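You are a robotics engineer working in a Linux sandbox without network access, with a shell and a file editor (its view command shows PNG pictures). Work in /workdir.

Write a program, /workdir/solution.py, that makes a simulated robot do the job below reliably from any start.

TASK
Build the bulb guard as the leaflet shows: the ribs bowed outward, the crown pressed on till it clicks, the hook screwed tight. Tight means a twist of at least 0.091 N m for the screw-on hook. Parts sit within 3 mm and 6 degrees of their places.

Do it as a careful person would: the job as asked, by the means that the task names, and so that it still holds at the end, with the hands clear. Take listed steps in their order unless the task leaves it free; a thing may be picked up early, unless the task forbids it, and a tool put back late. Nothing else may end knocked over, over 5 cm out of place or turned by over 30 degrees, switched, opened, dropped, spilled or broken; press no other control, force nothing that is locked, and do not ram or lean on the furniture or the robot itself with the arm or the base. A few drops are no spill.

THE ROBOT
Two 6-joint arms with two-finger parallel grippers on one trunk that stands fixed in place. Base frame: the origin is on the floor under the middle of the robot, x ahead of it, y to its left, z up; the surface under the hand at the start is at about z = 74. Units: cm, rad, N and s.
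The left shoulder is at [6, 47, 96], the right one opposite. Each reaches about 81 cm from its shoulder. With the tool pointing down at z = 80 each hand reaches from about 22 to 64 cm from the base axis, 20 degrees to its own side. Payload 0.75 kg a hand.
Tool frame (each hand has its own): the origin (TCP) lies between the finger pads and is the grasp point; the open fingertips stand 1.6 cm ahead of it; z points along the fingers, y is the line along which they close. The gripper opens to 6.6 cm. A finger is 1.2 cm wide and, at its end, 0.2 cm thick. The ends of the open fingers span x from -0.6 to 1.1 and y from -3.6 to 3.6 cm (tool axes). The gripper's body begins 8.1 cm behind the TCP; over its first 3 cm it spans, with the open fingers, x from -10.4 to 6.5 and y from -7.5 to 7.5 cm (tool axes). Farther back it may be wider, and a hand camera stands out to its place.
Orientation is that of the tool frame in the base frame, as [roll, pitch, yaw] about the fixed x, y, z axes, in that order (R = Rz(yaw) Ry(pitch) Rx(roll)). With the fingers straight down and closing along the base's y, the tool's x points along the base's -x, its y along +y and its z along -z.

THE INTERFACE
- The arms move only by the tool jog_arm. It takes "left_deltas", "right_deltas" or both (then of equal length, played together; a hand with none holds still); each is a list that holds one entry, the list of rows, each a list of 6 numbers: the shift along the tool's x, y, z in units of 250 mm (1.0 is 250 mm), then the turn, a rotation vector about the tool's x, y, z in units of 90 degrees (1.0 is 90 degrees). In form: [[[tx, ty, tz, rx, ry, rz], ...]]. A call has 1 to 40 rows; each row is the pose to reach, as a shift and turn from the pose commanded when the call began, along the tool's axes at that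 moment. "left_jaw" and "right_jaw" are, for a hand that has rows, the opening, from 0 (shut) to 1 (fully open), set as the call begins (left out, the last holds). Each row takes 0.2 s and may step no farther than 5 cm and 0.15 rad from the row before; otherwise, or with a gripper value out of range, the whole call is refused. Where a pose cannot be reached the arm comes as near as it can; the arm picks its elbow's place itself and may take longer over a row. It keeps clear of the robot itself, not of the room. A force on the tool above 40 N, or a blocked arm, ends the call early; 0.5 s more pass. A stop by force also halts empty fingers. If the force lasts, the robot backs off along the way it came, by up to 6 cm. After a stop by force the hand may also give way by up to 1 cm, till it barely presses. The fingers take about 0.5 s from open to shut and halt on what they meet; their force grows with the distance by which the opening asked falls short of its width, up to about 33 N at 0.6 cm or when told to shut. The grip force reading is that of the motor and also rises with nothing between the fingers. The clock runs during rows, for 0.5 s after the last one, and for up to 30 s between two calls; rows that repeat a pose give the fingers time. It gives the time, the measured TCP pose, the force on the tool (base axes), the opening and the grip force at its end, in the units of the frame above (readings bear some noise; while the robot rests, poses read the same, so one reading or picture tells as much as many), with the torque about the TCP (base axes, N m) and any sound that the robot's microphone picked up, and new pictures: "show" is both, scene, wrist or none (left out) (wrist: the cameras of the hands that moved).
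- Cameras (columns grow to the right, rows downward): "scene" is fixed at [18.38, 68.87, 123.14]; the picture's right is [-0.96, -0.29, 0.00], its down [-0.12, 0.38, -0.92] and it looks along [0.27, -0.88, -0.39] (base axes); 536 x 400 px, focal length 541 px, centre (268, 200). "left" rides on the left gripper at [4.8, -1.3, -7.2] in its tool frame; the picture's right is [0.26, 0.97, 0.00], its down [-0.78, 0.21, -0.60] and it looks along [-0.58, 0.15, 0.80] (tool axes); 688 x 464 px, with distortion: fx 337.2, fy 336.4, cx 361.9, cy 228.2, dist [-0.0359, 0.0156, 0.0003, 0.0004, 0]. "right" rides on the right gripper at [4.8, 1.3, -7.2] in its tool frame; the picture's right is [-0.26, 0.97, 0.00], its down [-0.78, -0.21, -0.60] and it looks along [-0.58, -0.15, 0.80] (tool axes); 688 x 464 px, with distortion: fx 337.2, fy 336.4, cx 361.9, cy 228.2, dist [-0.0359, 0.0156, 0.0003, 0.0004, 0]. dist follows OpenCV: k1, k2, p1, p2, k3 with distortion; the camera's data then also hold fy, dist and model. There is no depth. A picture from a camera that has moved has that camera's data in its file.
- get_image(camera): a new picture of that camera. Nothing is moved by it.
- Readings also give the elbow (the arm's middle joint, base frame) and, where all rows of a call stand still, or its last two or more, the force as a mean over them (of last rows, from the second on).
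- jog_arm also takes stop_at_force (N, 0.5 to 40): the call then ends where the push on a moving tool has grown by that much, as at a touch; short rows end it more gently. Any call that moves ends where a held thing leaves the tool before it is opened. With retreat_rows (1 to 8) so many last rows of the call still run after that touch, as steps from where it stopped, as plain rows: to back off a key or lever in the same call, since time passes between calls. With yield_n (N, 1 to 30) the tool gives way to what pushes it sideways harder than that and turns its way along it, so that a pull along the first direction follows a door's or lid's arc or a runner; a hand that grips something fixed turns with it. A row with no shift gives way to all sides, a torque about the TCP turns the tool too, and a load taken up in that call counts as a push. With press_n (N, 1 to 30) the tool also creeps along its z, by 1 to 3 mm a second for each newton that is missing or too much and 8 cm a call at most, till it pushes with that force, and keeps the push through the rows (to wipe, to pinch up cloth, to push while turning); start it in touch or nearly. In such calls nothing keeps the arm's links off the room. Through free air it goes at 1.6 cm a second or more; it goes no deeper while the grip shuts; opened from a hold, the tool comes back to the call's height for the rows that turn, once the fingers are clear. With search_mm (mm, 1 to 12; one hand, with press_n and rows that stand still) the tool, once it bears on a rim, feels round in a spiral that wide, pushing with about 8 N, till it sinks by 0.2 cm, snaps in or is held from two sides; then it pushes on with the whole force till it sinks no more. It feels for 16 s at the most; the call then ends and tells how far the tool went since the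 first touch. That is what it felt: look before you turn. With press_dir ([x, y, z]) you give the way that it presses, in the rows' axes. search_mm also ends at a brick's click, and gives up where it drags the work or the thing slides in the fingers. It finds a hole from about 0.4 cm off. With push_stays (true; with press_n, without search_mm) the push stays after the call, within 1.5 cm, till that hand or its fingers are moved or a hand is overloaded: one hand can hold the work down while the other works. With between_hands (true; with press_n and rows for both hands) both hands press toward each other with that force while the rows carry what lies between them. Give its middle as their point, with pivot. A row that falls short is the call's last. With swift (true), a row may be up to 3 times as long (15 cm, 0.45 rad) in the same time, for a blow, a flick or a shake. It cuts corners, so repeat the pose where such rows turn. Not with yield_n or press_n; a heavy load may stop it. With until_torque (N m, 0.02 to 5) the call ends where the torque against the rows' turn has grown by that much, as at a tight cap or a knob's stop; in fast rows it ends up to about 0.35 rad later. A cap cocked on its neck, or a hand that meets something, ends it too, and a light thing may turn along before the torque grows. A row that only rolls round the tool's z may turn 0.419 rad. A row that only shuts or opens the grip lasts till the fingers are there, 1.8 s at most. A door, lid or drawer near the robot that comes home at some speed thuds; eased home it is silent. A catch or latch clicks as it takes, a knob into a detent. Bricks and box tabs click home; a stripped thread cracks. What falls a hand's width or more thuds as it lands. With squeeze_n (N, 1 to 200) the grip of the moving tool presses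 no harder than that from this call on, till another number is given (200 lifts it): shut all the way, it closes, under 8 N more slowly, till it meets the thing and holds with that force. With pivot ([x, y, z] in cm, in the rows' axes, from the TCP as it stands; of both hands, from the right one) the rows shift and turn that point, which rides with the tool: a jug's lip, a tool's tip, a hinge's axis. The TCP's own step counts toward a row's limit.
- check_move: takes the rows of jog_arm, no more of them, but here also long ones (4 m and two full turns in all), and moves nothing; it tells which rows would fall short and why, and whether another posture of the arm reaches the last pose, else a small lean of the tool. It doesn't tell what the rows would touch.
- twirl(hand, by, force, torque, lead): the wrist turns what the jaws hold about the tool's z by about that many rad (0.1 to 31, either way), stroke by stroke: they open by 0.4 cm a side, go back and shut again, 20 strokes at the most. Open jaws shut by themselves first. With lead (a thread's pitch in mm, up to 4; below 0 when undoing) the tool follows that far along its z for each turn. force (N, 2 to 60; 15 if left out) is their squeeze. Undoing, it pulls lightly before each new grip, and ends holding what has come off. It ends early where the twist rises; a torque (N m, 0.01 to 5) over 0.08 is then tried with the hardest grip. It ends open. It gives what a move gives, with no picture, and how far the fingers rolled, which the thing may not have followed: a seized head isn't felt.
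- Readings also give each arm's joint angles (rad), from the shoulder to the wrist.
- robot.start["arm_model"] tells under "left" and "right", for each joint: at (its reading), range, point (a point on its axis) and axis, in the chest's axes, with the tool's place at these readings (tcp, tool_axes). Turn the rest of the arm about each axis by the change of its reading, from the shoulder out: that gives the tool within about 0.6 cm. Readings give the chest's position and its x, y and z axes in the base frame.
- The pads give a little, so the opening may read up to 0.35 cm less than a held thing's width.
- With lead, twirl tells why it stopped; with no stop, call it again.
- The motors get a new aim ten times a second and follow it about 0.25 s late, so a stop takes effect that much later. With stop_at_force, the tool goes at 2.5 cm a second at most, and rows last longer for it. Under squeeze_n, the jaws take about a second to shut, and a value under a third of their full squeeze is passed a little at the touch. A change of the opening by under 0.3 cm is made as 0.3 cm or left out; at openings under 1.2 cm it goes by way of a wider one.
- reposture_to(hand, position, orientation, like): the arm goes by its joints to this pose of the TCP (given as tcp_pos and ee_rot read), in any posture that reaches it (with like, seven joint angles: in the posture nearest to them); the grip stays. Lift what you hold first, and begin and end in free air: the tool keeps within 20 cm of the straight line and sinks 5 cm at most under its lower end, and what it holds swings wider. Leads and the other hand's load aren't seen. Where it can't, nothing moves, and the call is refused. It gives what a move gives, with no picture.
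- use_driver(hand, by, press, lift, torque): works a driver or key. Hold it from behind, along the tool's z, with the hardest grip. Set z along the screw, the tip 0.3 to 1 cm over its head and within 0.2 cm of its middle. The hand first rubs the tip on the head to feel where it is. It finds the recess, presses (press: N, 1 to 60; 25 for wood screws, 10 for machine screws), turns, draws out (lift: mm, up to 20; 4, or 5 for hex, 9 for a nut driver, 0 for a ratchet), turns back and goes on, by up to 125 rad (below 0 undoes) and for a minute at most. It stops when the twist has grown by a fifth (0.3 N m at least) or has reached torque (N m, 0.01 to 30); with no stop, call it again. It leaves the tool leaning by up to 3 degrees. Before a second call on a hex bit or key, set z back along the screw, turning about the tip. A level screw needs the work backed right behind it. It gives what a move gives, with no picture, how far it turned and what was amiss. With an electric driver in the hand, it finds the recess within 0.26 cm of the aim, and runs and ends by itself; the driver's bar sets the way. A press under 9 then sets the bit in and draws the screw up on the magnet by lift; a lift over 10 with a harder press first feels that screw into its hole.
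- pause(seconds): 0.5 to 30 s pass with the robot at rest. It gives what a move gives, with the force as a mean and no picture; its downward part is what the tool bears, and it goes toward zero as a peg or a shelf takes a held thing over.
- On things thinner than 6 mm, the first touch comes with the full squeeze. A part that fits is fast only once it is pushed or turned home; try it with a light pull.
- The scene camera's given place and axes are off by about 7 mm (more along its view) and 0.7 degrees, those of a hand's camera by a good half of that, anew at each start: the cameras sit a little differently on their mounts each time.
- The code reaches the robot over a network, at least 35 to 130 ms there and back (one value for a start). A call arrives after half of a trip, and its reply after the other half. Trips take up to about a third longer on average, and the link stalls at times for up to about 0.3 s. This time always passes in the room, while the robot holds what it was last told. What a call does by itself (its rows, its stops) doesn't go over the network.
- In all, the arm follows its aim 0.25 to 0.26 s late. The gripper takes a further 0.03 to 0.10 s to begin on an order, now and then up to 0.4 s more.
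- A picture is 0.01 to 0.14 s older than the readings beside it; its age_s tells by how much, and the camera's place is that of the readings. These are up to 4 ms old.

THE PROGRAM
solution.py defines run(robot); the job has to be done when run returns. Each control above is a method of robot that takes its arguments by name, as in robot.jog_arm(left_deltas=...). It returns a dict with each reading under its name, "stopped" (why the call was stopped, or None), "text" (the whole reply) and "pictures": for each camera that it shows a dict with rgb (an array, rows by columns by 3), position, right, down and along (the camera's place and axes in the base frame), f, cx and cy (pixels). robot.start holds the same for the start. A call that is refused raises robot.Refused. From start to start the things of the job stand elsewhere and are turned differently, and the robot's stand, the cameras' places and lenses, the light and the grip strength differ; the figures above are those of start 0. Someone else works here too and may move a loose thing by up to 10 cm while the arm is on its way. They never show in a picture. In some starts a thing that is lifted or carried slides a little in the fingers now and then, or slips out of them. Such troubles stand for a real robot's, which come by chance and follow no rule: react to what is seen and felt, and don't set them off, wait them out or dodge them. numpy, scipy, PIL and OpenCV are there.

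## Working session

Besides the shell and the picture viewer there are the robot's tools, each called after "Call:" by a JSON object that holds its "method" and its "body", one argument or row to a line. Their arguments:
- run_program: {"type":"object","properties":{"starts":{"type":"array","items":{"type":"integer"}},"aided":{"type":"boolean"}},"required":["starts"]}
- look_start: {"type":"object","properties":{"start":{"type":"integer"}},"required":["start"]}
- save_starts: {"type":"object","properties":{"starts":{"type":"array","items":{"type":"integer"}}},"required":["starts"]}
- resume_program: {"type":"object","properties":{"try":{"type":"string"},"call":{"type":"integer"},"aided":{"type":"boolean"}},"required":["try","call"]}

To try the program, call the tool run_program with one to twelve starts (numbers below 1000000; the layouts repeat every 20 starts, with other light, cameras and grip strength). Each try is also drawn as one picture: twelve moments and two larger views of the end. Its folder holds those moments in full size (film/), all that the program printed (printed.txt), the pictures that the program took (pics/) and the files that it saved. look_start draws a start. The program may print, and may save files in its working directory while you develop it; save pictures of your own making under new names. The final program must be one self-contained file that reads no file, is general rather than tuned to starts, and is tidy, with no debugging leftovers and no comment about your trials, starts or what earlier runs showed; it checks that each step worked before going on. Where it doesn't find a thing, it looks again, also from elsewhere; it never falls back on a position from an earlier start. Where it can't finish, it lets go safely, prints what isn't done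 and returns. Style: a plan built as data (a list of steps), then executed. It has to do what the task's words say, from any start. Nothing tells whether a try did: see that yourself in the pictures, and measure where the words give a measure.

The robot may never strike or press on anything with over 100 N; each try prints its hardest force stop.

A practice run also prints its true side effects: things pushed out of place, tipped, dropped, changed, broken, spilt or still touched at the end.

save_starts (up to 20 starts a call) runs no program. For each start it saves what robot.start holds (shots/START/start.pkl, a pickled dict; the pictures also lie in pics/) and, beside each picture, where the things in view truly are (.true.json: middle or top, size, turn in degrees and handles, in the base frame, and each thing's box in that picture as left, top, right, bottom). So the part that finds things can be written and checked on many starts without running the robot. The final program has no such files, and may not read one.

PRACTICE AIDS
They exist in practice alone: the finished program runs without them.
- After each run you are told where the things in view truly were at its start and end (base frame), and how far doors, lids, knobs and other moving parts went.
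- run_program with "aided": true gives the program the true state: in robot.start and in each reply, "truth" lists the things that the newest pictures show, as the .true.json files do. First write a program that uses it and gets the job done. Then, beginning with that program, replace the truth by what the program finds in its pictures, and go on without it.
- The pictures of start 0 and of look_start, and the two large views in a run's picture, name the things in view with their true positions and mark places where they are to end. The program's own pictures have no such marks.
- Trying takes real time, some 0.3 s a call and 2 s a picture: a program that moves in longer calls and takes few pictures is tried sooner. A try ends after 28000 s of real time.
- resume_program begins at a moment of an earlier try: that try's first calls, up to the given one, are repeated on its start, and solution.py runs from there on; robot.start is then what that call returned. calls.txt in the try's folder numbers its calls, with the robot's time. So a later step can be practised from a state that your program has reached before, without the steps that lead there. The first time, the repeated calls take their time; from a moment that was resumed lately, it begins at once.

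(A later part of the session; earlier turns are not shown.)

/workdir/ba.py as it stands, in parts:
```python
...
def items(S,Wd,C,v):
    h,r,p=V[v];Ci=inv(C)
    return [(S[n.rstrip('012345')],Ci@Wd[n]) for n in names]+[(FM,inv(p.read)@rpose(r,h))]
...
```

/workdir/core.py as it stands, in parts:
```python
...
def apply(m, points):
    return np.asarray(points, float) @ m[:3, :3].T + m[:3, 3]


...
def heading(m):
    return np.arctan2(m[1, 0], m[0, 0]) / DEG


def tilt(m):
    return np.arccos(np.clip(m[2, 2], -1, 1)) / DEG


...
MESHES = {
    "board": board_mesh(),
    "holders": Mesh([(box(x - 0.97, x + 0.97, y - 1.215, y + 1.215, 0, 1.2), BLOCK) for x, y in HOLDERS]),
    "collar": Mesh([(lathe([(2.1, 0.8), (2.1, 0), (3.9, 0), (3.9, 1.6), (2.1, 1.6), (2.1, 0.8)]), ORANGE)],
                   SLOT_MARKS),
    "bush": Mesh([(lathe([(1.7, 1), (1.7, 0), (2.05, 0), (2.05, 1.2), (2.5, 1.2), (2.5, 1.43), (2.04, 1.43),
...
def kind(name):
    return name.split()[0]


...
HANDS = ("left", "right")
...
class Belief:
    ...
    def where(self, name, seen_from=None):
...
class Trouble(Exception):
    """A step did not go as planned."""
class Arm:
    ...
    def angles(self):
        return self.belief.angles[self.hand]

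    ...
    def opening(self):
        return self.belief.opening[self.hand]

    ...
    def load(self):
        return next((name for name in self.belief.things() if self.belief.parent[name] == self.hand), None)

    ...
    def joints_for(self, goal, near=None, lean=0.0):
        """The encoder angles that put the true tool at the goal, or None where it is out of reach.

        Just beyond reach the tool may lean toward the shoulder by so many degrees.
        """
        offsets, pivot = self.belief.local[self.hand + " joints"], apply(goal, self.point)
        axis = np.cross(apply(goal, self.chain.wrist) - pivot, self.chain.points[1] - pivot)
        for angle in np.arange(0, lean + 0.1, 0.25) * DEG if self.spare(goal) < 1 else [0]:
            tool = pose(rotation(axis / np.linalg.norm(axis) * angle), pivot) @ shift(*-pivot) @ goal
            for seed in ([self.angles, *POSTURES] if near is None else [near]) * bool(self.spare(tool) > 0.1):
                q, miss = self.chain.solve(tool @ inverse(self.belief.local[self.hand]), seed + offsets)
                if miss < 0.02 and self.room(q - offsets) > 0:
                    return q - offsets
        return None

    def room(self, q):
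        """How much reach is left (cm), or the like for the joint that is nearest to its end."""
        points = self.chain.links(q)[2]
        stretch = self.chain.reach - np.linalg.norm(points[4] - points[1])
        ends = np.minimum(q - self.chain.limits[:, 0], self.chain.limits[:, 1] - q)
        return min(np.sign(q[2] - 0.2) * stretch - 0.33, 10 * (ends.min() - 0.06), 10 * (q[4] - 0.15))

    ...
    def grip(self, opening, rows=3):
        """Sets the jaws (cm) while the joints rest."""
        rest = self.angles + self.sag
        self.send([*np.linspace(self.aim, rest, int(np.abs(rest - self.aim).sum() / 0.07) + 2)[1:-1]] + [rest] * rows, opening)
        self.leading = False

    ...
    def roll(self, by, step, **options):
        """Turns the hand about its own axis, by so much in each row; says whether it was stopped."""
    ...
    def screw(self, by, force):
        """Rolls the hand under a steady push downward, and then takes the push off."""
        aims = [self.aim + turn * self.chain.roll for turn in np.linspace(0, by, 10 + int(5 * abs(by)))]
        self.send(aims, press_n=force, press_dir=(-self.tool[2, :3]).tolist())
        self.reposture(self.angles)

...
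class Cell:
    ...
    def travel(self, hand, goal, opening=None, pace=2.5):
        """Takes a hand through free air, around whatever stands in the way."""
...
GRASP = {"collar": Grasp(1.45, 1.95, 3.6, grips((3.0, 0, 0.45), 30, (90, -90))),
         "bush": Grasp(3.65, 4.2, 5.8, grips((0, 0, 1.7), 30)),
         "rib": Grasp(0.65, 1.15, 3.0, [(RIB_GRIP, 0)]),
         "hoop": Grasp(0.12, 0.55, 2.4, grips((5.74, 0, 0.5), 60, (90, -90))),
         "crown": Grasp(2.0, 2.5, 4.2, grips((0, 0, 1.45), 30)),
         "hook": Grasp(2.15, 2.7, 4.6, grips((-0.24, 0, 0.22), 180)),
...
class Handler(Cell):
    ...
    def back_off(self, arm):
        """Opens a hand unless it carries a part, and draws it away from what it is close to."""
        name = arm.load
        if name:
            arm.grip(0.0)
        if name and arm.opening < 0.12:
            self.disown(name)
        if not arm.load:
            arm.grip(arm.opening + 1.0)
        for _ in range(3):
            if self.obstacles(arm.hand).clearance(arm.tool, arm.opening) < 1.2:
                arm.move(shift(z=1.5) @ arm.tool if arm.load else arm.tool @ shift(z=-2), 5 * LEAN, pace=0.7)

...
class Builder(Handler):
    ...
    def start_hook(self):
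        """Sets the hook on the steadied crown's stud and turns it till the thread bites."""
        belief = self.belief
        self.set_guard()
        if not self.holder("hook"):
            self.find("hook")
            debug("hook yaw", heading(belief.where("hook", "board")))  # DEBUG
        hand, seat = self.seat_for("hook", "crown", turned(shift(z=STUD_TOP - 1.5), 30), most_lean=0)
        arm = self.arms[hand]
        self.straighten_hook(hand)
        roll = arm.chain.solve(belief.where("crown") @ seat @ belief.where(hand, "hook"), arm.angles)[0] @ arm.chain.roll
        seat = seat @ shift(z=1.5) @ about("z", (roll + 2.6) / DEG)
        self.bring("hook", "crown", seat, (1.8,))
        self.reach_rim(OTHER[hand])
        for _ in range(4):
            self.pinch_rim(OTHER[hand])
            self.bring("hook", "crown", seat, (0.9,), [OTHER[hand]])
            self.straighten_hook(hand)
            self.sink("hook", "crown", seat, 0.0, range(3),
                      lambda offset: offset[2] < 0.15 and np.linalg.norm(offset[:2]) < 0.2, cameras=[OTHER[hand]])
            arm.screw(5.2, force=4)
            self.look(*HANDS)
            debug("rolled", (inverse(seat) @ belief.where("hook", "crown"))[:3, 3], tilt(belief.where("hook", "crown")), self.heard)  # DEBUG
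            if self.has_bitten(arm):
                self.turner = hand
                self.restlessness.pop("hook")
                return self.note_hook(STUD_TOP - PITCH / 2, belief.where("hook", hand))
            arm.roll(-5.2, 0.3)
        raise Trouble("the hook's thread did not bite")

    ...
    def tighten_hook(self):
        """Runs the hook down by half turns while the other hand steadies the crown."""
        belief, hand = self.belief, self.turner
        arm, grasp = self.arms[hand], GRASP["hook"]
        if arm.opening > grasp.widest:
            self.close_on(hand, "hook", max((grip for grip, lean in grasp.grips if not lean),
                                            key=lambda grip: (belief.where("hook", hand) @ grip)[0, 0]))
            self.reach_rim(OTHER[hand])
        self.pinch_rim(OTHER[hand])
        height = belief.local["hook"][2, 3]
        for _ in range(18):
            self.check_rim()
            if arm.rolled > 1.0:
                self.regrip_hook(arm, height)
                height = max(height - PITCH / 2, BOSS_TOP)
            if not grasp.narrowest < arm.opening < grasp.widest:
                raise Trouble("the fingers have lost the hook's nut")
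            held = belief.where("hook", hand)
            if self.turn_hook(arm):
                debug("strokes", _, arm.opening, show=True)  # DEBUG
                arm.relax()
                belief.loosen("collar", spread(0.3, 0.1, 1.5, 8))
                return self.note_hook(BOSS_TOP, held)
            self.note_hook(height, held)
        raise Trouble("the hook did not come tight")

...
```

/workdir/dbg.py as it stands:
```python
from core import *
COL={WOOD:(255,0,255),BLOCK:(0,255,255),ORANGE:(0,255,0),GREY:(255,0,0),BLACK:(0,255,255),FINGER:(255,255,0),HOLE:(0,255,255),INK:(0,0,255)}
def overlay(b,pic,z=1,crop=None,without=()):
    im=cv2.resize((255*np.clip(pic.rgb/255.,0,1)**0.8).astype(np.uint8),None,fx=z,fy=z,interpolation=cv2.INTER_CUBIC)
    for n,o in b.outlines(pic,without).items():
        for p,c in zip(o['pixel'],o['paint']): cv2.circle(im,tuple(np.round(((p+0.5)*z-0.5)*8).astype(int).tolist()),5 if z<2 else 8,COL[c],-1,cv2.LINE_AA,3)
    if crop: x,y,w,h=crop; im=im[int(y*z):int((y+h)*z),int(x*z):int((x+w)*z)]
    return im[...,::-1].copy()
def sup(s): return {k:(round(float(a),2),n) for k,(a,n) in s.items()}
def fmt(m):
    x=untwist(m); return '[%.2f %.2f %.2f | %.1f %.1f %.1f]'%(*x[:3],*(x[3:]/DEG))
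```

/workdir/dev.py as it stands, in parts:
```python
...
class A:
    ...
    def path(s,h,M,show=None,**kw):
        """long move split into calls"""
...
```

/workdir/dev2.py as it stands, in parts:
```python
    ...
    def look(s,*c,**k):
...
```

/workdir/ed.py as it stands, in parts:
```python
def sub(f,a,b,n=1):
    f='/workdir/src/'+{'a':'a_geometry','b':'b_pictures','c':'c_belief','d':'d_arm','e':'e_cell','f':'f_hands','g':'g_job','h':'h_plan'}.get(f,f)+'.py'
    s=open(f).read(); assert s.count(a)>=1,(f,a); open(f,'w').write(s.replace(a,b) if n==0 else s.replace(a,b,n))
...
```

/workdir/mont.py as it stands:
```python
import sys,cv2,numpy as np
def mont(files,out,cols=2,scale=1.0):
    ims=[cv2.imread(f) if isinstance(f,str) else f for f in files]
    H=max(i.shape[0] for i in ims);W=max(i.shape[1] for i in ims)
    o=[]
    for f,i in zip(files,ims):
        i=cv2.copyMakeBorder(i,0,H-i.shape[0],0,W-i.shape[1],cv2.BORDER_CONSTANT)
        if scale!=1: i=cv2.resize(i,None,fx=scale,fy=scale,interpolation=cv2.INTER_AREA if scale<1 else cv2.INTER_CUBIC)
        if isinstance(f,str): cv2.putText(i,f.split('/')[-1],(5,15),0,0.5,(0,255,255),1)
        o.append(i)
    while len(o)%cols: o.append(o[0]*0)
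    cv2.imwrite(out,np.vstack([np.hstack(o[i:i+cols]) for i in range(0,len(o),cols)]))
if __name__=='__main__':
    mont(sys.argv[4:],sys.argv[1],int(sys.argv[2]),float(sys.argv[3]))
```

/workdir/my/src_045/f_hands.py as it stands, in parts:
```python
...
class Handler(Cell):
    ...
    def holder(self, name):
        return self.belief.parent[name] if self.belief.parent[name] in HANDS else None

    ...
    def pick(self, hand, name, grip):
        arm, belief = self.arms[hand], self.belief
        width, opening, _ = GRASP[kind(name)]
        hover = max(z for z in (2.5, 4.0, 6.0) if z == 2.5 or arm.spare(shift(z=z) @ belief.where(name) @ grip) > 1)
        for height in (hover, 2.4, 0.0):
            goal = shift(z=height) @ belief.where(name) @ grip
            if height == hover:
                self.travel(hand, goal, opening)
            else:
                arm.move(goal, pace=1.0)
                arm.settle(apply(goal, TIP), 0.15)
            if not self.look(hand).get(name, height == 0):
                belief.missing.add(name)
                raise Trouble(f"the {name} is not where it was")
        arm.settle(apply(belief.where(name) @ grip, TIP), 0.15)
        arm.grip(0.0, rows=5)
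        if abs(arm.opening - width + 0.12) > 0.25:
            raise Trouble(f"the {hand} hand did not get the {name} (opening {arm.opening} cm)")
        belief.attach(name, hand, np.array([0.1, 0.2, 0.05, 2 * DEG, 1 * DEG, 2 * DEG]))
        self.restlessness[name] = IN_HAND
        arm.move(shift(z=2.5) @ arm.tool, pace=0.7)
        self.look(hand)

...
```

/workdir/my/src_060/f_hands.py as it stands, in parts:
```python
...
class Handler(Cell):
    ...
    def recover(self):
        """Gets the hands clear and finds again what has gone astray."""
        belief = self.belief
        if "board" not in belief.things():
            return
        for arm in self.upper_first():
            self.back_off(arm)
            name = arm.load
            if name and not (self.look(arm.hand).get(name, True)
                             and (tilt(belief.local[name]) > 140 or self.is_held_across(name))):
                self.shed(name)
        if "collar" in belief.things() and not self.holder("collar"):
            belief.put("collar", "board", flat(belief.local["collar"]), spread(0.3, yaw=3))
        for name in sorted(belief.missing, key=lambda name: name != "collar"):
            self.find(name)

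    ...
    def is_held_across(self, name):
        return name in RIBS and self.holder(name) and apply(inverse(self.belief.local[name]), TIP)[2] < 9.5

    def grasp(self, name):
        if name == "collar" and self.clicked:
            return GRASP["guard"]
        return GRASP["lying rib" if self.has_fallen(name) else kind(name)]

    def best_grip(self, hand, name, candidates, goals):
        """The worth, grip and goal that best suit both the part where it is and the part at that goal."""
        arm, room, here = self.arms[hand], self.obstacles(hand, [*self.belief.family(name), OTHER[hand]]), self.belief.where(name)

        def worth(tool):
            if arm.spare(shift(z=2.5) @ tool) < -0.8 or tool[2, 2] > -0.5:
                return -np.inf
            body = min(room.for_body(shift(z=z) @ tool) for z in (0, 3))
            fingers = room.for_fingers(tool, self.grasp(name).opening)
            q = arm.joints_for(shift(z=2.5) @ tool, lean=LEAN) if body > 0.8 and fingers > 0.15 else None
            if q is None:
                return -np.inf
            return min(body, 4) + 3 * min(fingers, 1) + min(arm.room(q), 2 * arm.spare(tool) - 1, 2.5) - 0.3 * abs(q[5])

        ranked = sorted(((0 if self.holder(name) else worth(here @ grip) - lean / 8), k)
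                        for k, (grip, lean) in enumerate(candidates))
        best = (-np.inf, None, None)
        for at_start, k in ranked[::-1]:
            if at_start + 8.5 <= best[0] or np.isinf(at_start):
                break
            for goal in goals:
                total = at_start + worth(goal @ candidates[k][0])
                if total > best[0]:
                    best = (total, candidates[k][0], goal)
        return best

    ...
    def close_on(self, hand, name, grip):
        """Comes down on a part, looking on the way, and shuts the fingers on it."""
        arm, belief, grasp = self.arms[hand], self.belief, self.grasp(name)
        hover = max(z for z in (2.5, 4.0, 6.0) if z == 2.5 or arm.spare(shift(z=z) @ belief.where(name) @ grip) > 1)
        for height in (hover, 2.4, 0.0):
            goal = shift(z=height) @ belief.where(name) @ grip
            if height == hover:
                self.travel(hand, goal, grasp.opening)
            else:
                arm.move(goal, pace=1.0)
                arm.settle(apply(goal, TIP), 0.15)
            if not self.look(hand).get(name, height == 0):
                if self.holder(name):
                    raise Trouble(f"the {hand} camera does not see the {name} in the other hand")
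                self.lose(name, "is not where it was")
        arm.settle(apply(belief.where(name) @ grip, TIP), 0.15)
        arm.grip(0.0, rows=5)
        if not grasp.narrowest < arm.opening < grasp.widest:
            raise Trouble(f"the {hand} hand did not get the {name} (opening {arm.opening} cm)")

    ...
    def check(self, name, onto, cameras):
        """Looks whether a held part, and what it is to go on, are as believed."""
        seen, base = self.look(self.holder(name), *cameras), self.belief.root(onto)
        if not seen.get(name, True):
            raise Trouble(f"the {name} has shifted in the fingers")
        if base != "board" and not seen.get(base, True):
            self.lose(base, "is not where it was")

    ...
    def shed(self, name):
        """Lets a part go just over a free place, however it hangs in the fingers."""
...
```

```bash
cd /workdir && cat dev2.py; cat res.sh; cat build.py; cat final.py; cat ed.py
```

```text
import sys,pickle,os,json
from dbg import *
import core
np.set_printoptions(precision=2,suppress=True,linewidth=200)
START=pickle.load(open('/workdir/shots/2/start.pkl','rb'))
def make(base):
  class Dev(base):
    n=0; keep=True; verbose=True
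    def call(s,control,**a):
        s.n+=1
        r=base.call(s,control,**a)
        if control=='get_image': s.raw=getattr(s,'raw',[])[-1:]+[(a['camera'],r['pictures'][a['camera']])]
        if r.get('truth'): s.truth=r['truth']
        extra={k:v for k,v in r.items() if not k.startswith(('left_','right_','chest')) and k not in('stopped','text','time','pictures','taken','truth') and 'joints allow' not in k}
        extra={k:v for k,v in extra.items() if not k.startswith('stopped')}
        if extra or r['stopped']: print('   call',s.n,control,str(r['stopped']).replace('; the commanded pose is now the measured one','; c=m')[:200],str(extra)[:300])
        return r
    def picture(s,c):
        p=base.picture(s,c); s.pre=pickle.dumps(s.belief); return p
    def look(s,*c,**k):
        s.raw=[]
        r=base.look(s,*c,**k)
        if s.keep:
            pickle.dump((s.pre,s.raw,s.restlessness,s.belief),open('l%04d.pkl'%s.n,'wb'))
            for p in s.pictures: cv2.imwrite('o%04d_%s.jpg'%(s.n,p.camera[0]),overlay(s.belief,p,2))
        if s.verbose>1 and min([v[0] for v in s.seen.values() if v[1]>=12]+[1])<0.6: print('look',s.n,c,' '.join('%s:%.0f/%d'%(n.replace(' ',''),v[0]*100,v[1]) for n,v in s.seen.items() if v[0]<0.6 and v[1]>=12))
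        open('looks.txt','a').write('%d %s %s\n'%(s.n,c,' '.join('%s:%.0f/%d'%(n.replace(' ',''),v[0]*100,v[1]) for n,v in s.seen.items())))
        return r
    def mark(s,tag):
        s.call('pause',seconds=0.5)
        robot,pics=s.robot,s.pictures; s.robot=None; s.pictures=[]; s.raw=[]
        d=dict(s.__dict__); arms=d.pop('arms'); d['arms']={h:{k:v for k,v in a.__dict__.items() if k!='cell'} for h,a in arms.items()}
        pickle.dump(d,open('mark_%s.pkl'%tag,'wb')); s.robot=robot; s.pictures=pics
        print('M%s@%d'%(tag,s.n),end=' ')
    @classmethod
    def resume(cls,robot,path):
        s=cls.__new__(cls); d=pickle.load(open(path,'rb')); arms=d.pop('arms'); s.__dict__.update(d); s.robot=robot; s.arms={}
        for h,v in arms.items():
            a=Arm.__new__(Arm); a.__dict__.update(v); a.cell=s; s.arms[h]=a
        s.heard=''; s.__dict__.setdefault('steadier',None)
        for h in HANDS: s.belief.chains[h].__init__(START['arm_model'][h],START['chest position']) if not hasattr(s.belief.chains[h],'roll') else None
        s.read(robot.start); return s
    def true(s,*names):
        s.call('get_image',camera='scene')
        for t in s.truth['things'] if isinstance(s.truth,dict) else s.truth:
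            if any(n in t['name'] for n in names): print('  true',t['name'],t['centre'],t['yaw'],t['tilt'],t['foot_top_z'])
  return Dev

def replay(path,base=None):
    """a worker that stands just before a logged look"""
    pre,raw,rest,post=pickle.load(open(path,'rb'))
    base=base or Builder
    w=base.__new__(base); w.belief=pickle.loads(pre); w.restlessness=rest; w.post=post; w.cams=[c for c,_ in raw]
    pics={c:Picture(p,c+' camera') for c,p in raw}; w.picture=lambda c:pics[c]; w.pictures=list(pics.values())
    return w
#!/bin/bash
# res.sh run mark until
sed "s/^RESUME=None/RESUME=('$1',$2)/; s/^UNTIL=99/UNTIL=${3:-99}/" my/full.py > solution.py
import glob
src='\n\n'.join(open(f).read() for f in sorted(glob.glob('/workdir/src/*.py')))
open('/workdir/core.py','w').write(src)
import re
exec(open('/workdir/build.py').read())
out=[l for l in src.split('\n') if not l.endswith('# DEBUG')]
text=re.sub(r'\n{4,}','\n\n\n','\n'.join(out))
open('/workdir/my/final.py','w').write(text)
compile(text,'final','exec'); print(len(text.split('\n')),'lines', 'debug' in text)
def sub(f,a,b,n=1):
    f='/workdir/src/'+{'a':'a_geometry','b':'b_pictures','c':'c_belief','d':'d_arm','e':'e_cell','f':'f_hands','g':'g_job','h':'h_plan'}.get(f,f)+'.py'
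    s=open(f).read(); assert s.count(a)>=1,(f,a); open(f,'w').write(s.replace(a,b) if n==0 else s.replace(a,b,n))
def rep(f,start,end,new):
    f='/workdir/src/'+{'a':'a_geometry','b':'b_pictures','c':'c_belief','d':'d_arm','e':'e_cell','f':'f_hands','g':'g_job','h':'h_plan'}.get(f,f)+'.py'
    s=open(f).read(); a=s.index(start); b=s.index(end,a+1) if end else len(s); open(f,'w').write(s[:a]+new+s[b:])
```

```bash
cd /workdir && tail -40 runs/061_start15/debug.txt; sed -n 625,646p runs/061_start15/calls.txt | cut -c1-260; tail -12 runs/061_start15/looks.txt; ls runs/061_start15 | grep -E "o06[0-9]+" 
```

```text
trace rib 1 None True 0.78 [-0.   -0.02  0.   -1.03  4.93 -0.21] call 217
sink rib 2 left 0 aim [0.08 0.05] landed [-0.09  0.02  1.29] seen [-0.09  0.05  1.3 ] tilt [ 0.28  0.3  -0.15] mouth 0 call 223
sink rib 2 left 1 aim [0.08 0.03] landed [-0.01 -0.03  1.29] seen [0.02 0.04 1.31] tilt [ 0.06 -0.14  0.19] mouth 0 call 227
sink rib 2 left 2 aim [ 0.07 -0.02] landed [-0.1  -0.17  1.21] seen [-0.03 -0.13  1.2 ] tilt [ 0.19  0.22 -0.39] mouth 0 call 233
push 3 [ 0.9 -1.6  2.1] None
trace rib 1 None True 0.95 [-0.    0.02  0.   -2.95  0.08  0.19] call 236
coaxed [0.01 0.02 0.25] moved [-0.11  0.5 ]
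sink rib 2 left 3 aim [0. 0.] landed [-0.04 -0.07 -0.1 ] seen [-0.01  0.01 -0.08] tilt [-0.31  0.07  0.01] mouth 0 call 240
trace rib 3 left True 0.97 [-0.6   0.04 -0.36  0.23  2.94  0.9 ] call 266
sink rib 3 left 0 aim [ 0.08 -0.05] landed [-0.11  0.03  1.26] seen [-0.01  0.01  1.27] tilt [-0.5   0.36 -0.34] mouth 0 call 279
sink rib 3 left 1 aim [ 0.05 -0.03] landed [-0.12  0.05  1.25] seen [-0.01  0.03  1.28] tilt [-0.25  0.42 -0.32] mouth 0 call 286
sink rib 3 left 2 aim [ 0.06 -0.07] landed [-0.19  0.07 -0.08] seen [-0.18  0.01 -0.06] tilt [-0.4   0.09 -0.5 ] mouth 0 call 296
sink rib 4 right 0 aim [-0.   -0.09] landed [ 0.03  0.2  -0.06] seen [-0.02 -0.01 -0.09] tilt [-0.51  0.04 -1.6 ] mouth 0 call 337
sink rib 5 right 0 aim [ 0.08 -0.05] landed [0.05 0.07 1.23] seen [0.   0.01 1.14] tilt [-0.   -0.24  0.29] mouth 0 call 369
sink rib 5 right 1 aim [ 0.05 -0.03] landed [-0.04  0.01  1.22] seen [-0.02 -0.04  1.2 ] tilt [-0.04 -0.35  0.29] mouth 0 call 376
sink rib 5 right 2 aim [ 0.06 -0.05] landed [-0.03  0.03  1.22] seen [-0.03 -0.03  1.2 ] tilt [-0.1  -0.28  0.09] mouth 0 call 380
push 3 [ 0.8 -0.4  1.2] None
coaxed [0.02 0.05 0.54] moved [-0.17 -0.4 ]
sink rib 5 right 3 aim [0. 0.] landed [-0.09 -0.03 -0.07] seen [ 0.01 -0.   -0.09] tilt [-0.38  0.14  0.88] mouth 0 call 389
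trace rib 2 None True 1.0 [-0.   -0.   -0.   -0.61 -0.35  0.24] call 418
sink rib 6 right 0 aim [0.07 0.05] landed [-0.03 -0.03  1.32] seen [ 0.02 -0.01  1.29] tilt [0.13 0.15 0.69] mouth 0 call 423
sink rib 6 right 1 aim [0.04 0.06] landed [-0.07 -0.06  0.02] seen [-0.04  0.03  0.01] tilt [ 0.95 -1.33  0.64] mouth 0 call 432
found hoop board [ 7.2  19.12 -0.12] 0.74 view 0
leans [ 0.54  1.26  1.43 -0.2  -0.12  0.77] gaps [0.05 0.03 0.03 0.07 0.07 0.05] [ 0.09 -0.04  7.02]
trace crown right True 0.99 [ 0.11 -0.07 -0.49  0.84 -2.57 -0.38] call 526
sink crown right 0 aim [-0.12 -0.02] landed [0.05 0.11 0.18] seen [0.01 0.11 0.14] tilt [-0.49  0.18  0.38] mouth [-0.08  0.09] call 555
push 6 [-3.7 -5.   7.8] None
crown press 6 snap [ 0.09 -0.06  0.05]
found hook board [ -7.01 -12.52   0.  ] 0.0 view 0
hook yaw 88.13
trace hook right True 0.86 [ 0.1  -0.05 -0.7  -0.03  0.78  0.23] call 587
trace hook right True 0.88 [-0.13  0.02 -0.14  1.07  1.04 38.84] call 591
trace rib 4 None True 0.79 [ 0.01  0.   -0.    0.06 -0.18  0.34] call 596
trace hook right True 0.92 [-0.18  0.12 -0.04  1.64  2.23 -0.16] call 618
sink hook right 0 aim [-0.08 -0.05] landed [ 0.3  -0.22  1.17] seen [-0.03 -0.01  1.18] tilt [ 0.72 -0.   -0.61] mouth 0 call 618
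sink hook right 1 aim [-0.07 -0.02] landed [ 0.27 -0.18  1.12] seen [ 0.06 -0.04  0.64] tilt [-3.24 -2.85  0.29] mouth 0 call 626
trace hook right True 0.85 [-0.09  0.07 -0.03  1.15  1.2  20.05] call 634
sink hook right 2 aim [-0.06 -0.05] landed [ 0.04 -0.03  0.69] seen [-0.09  0.13  0.64] tilt [-0.59 -0.28 20.03] mouth 0 call 634
trace hook right True 0.91 [ 0.4   0.06 -0.31  0.66 -6.87 16.29] call 638
rolled [-0.24 -0.13  0.29] 2.03 snap
625 1018.2 s get_image
626 1018.3 s get_image
627 1021.6 s jog_arm
628 1022.8 s jog_arm
629 1023.9 s jog_arm
630 1025.1 s jog_arm
631 1027.3 s jog_arm
632 1028.2 s jog_arm
633 1028.3 s get_image
634 1028.4 s get_image
635 1038.4 s jog_arm
636 1039.2 s reposture_to
637 1039.2 s get_image
638 1039.3 s get_image
639 1043.8 s jog_arm
640 1043.9 s get_image
641 1044.0 s get_image
642 1047.0 s jog_arm
643 1048.2 s jog_arm
644 1049.3 s jog_arm
645 1050.5 s jog_arm
646 1051.6 s pause
578 ('right',) board:100/135 holders:84/107 hook:92/144 right:87/155
587 ('right',) board:100/126 hook:86/37 right:100/29
591 ('right',) board:100/163 rib1:100/3 rib2:89/9 rib4:76/25 crown:97/96 hoop:100/92 hook:88/40 right:100/24
596 ('left', 'right') board:100/188 rib1:99/83 rib2:89/126 rib3:100/29 rib4:79/34 rib5:100/18 rib6:98/53 collar:94/63 crown:86/199 hoop:97/234 bush:57/37 hook:87/53 left:99/147 right:100/20
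600 ('left', 'right') board:100/179 rib1:99/142 rib2:94/125 rib3:100/36 rib4:83/41 rib5:92/61 rib6:100/49 collar:83/54 crown:91/217 hoop:97/233 bush:26/38 hook:83/48 left:98/145 right:100/20
604 ('left', 'right') rib1:97/169 rib2:81/81 rib3:100/33 rib4:79/56 rib5:95/93 rib6:98/57 collar:88/26 crown:88/215 hoop:99/209 bush:52/21 hook:86/58 left:97/144 board:100/161 right:100/20
610 ('right', 'left') board:100/169 rib1:96/183 rib4:97/35 rib5:92/106 crown:87/203 hoop:96/248 hook:68/50 right:100/21 rib2:84/63 rib3:100/38 rib6:100/63 collar:85/20 bush:70/20 left:99/85
618 ('right', 'left') board:99/182 rib1:95/183 rib4:95/40 rib5:95/113 crown:83/202 hoop:94/268 hook:92/39 right:100/21 rib2:77/57 rib3:97/39 rib6:100/62 collar:77/22 bush:45/22 left:98/86
626 ('right', 'left') board:97/203 rib1:94/172 rib4:98/47 rib5:96/111 crown:84/219 hoop:95/310 hook:63/59 right:100/27 rib2:79/58 rib3:94/35 rib6:98/60 collar:86/22 bush:52/27 left:100/86
634 ('right', 'left') board:96/190 rib1:96/170 rib4:96/49 rib5:96/112 crown:85/209 hoop:97/288 hook:85/34 right:100/27 rib2:82/55 rib3:97/33 rib6:100/60 collar:74/23 bush:54/28 left:100/86
638 ('left', 'right') board:100/137 rib1:98/172 rib2:83/69 rib3:100/38 rib4:90/31 rib5:95/101 rib6:100/63 collar:84/19 crown:87/204 hoop:96/284 bush:43/21 hook:91/34 left:98/86 right:96/28
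641 ('left', 'right') rib1:98/173 rib2:86/77 rib3:100/27 rib4:94/31 rib5:93/103 rib6:98/63 collar:82/22 crown:92/227 hoop:98/271 bush:50/26 hook:87/67 left:94/145 board:100/108 right:100/29
o0600_l.jpg
o0600_r.jpg
o0604_l.jpg
o0604_r.jpg
o0610_l.jpg
o0610_r.jpg
o0618_l.jpg
o0618_r.jpg
o0626_l.jpg
o0626_r.jpg
o0634_l.jpg
o0634_r.jpg
o0638_l.jpg
o0638_r.jpg
o0641_l.jpg
o0641_r.jpg
```

```bash
cd /workdir && python3 - <<'E'
import sys; sys.path.insert(0,'/workdir')
from dev2 import *
for n in (578,587,591,610,618,626,634,638,641):
    pre,raw,rest,post=pickle.load(open('runs/061_start15/l%04d.pkl'%n,'rb'))
    h=post.where('hook','right')
    print(n,post.opening,np.round(h[:3,3],2),round(tilt(h),1),round(heading(h),1),np.round(post.angles['right'],2))
E
python3 mont.py my/m.jpg 2 0.6 runs/061_start15/o0587_r.jpg runs/061_start15/o0610_l.jpg runs/061_start15/o0634_l.jpg runs/061_start15/o0641_l.jpg
```

```text
578 {'left': 6.6, 'right': 4.56} [0.1  0.04 1.89] 179.8 -0.3 [ 0.67  0.5   1.87 -0.    0.76  2.17]
587 {'left': 6.6, 'right': 0.41} [0.21 0.03 2.65] 179.1 -0.5 [ 0.67  0.45  1.86 -0.    0.83  2.17]
591 {'left': 6.6, 'right': 0.17} [0.07 0.01 2.79] 177.7 -39.4 [ 1.03  0.58  1.04 -0.02  1.52 -2.64]
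610 {'left': 1.19, 'right': 0.17} [0.05 0.02 2.86] 177.9 -39.0 [ 1.05  0.58  1.03 -0.06  1.51 -1.97]
618 {'left': 1.19, 'right': 0.17} [-0.17  0.03  2.89] 175.1 -38.9 [ 1.05  0.58  1.05 -0.09  1.49 -1.95]
626 {'left': 1.19, 'right': 0.17} [-0.31 -0.    3.37] 176.0 -39.7 [ 1.07  0.57  1.07 -0.14  1.47 -1.94]
634 {'left': 1.19, 'right': 0.17} [-0.43 -0.    3.39] 174.3 -59.8 [ 1.06  0.57  1.06 -0.1   1.47 -1.95]
638 {'left': 1.19, 'right': 0.17} [-0.31 -0.37  3.73] 173.4 -75.5 [ 1.06  0.57  1.06 -0.1   1.48  3.05]
641 {'left': 3.2, 'right': 0.17} [-0.27 -0.37  3.63] 172.6 -75.7 [ 1.06  0.57  1.06 -0.1   1.48  3.05]
```

View /workdir/my/m.jpg

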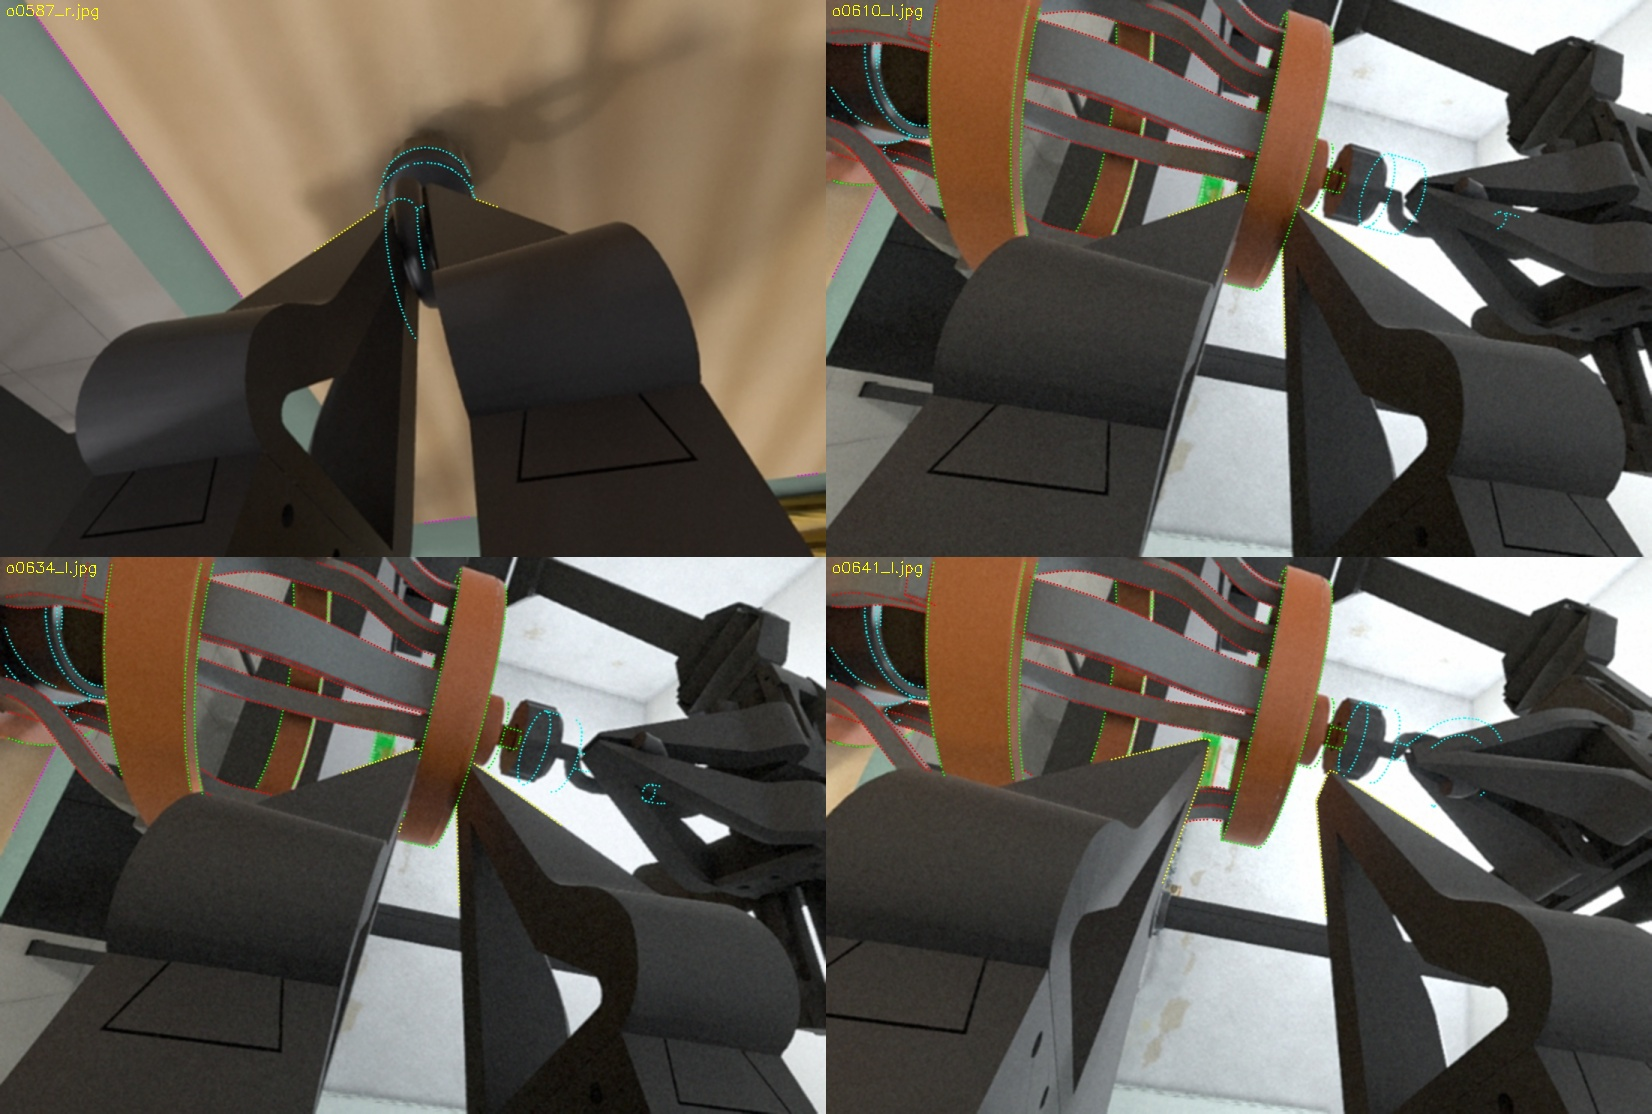

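```bash
cd /workdir && python3 - <<'E'
import sys; sys.path.insert(0,'/workdir')
from dev2 import *
pre,raw,rest,post=pickle.load(open('runs/061_start15/l0641.pkl','rb'))
print(post.chains['right'].limits, post.local['right joints'])
import glob,collections
# openings seen while parts are held in the good runs
op=collections.defaultdict(list)
for f in sorted(glob.glob('runs/060_start20[0-9]/l*.pkl')):
    pre,raw,rest,post=pickle.load(open(f,'rb'))
    for n,p in post.parent.items():
        if p in HANDS and kind(n) in MESHES and n not in post.missing: op[kind(n)].append(post.opening[p])
for k,v in op.items(): print(k,len(v),np.percentile(v,[0,1,50,99,100]),GRASP[k][:2])
E
cat my/full.py
```

```text
[[-3.05  3.05]
 [-1.82  1.22]
 [ 0.03  3.11]
 [-3.05  3.05]
 [-1.83  2.2 ]
 [-3.05  3.05]] [ 0.   -0.    0.    0.01 -0.    0.05]
collar 33 [1.75 1.75 1.77 2.25 2.25] (1.45, 1.95)
bush 42 [3.92 3.92 4.   4.03 4.03] (3.65, 4.2)
rib 432 [0.91 0.91 0.93 0.95 0.95] (0.65, 1.15)
hoop 50 [0.28 0.28 0.3  0.33 0.33] (0.12, 0.55)
crown 57 [2.2  2.2  2.24 2.25 2.25] (2.0, 2.5)
hook 114 [2.32 2.32 2.48 2.51 2.51] (2.15, 2.7)
import sys,time; sys.path.insert(0,'/workdir')
from dev2 import *
RESUME=None
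UNTIL=99
def run(robot):
    w=make(Builder)(robot) if not RESUME else make(Builder).resume(robot,'/workdir/runs/%s/mark_%d.pkl'%RESUME[:2])
    for k,step in enumerate(PLAN[:UNTIL+1]):
        if RESUME and k<=RESUME[-1]: continue
        ok=carry_out(w,*step); w.mark(str(k))
        if not ok: print('FAILED',step[0]); w.give_up(); return
```

```bash
cd /workdir && cat > my/e62.py <<'E'
from ed import *
sub('d','''        offsets, pivot = self.belief.local[self.hand + " joints"], apply(goal, self.point)
''','''        offsets, pivot = self.belief.local[self.hand + " joints"], apply(goal, self.point)
        least = min(self.room(self.angles) - 0.1, 0) if near is not None and self.room(self.angles) < 0 else 0
''')
sub('d','self.room(q - offsets) > 0:','self.room(q - offsets) > least:')
sub('f','''    def best_grip(self''','''    def opening_suits(self, hand, name):
        return self.grasp(name).narrowest < self.arms[hand].opening < self.grasp(name).widest

    def best_grip(self''')
sub('f','''            if name and not (self.look(arm.hand).get(name, True)
                             and (tilt(belief.local[name]) > 140 or self.is_held_across(name))):
                self.shed(name)
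''','''            if name and not (self.look(arm.hand).get(name, True) and self.is_held_well(name)):
                self.shed(name)
''')
sub('f','''    def grasp(self, name):''','''    def is_held_well(self, name):
        return self.is_held_across(name) or (tilt(self.belief.local[name]) > 140
                                             and self.opening_suits(self.holder(name), name))

    def grasp(self, name):''')
sub('f','''        arm, belief, grasp = self.arms[hand], self.belief, self.grasp(name)
''','''        arm, belief = self.arms[hand], self.belief
''')
sub('f','self.travel(hand, goal, grasp.opening)','self.travel(hand, goal, self.grasp(name).opening)')
sub('f','''        if not grasp.narrowest < arm.opening < grasp.widest:
            raise Trouble(f"the {hand} hand did not''','''        if not self.opening_suits(hand, name):
            raise Trouble(f"the {hand} hand did not''')
sub('f','''        if not seen.get(name, True):
            raise Trouble(f"the {name} has shifted''','''        if not (seen.get(name, True) and self.opening_suits(self.holder(name), name)):
            raise Trouble(f"the {name} has shifted''')
sub('g','''        arm, grasp = self.arms[hand], GRASP["hook"]
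''','''        arm, grasp = self.arms[hand], GRASP["hook"]
''')
sub('g','''            if not grasp.narrowest < arm.opening < grasp.widest:
''','''            if not self.opening_suits(hand, "hook"):
''')
sub('g','''            arm.screw(5.2, force=4)
''','''            stroke = min(5.2, 2.9 - arm.rolled)
            arm.screw(stroke, force=4)
''')
sub('g','arm.roll(-5.2, 0.3)','arm.roll(-stroke, 0.3)')
E
PYTHONPATH=/workdir python3 my/e62.py && grep -n "hand_over" -A32 src/f_hands.py | sed -n 1,5p; python3 build.py; python3 - <<'E'
import sys; sys.path.insert(0,'/workdir')
from dev2 import *
print(GRASP['lying rib'][:3])
E
```

```text
253:    def hand_over(self, name):
254-        """Holds a rib up, so that the other hand can take it by its top."""
255-        belief, giver = self.belief, self.arms[self.holder(name)]
256-        taker, held = self.arms[OTHER[giver.hand]], belief.where(giver.hand, name)
257-        self.rest(taker.hand)
(0.2, 1.15, 2.4)
```

```bash
cd /workdir && cat > my/e63.py <<'E'
from ed import *
sub('d','''        least = min(self.room(self.angles) - 0.1, 0) if near is not None and self.room(self.angles) < 0 else 0
''','')
sub('d','self.room(q - offsets) > least:','self.room(q - offsets) > 0:')
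sub('f','''            arm.grip(arm.opening + 1.0)
        for _ in range(3):''','''            arm.grip(arm.opening + 1.0)
        if abs(arm.rolled) > 2.95:
            arm.roll(-0.15 * np.sign(arm.rolled), 0.15)
        for _ in range(3):''')
E
PYTHONPATH=/workdir python3 my/e63.py && python3 build.py && cp my/full.py solution.py
```

```text
(no output)
```

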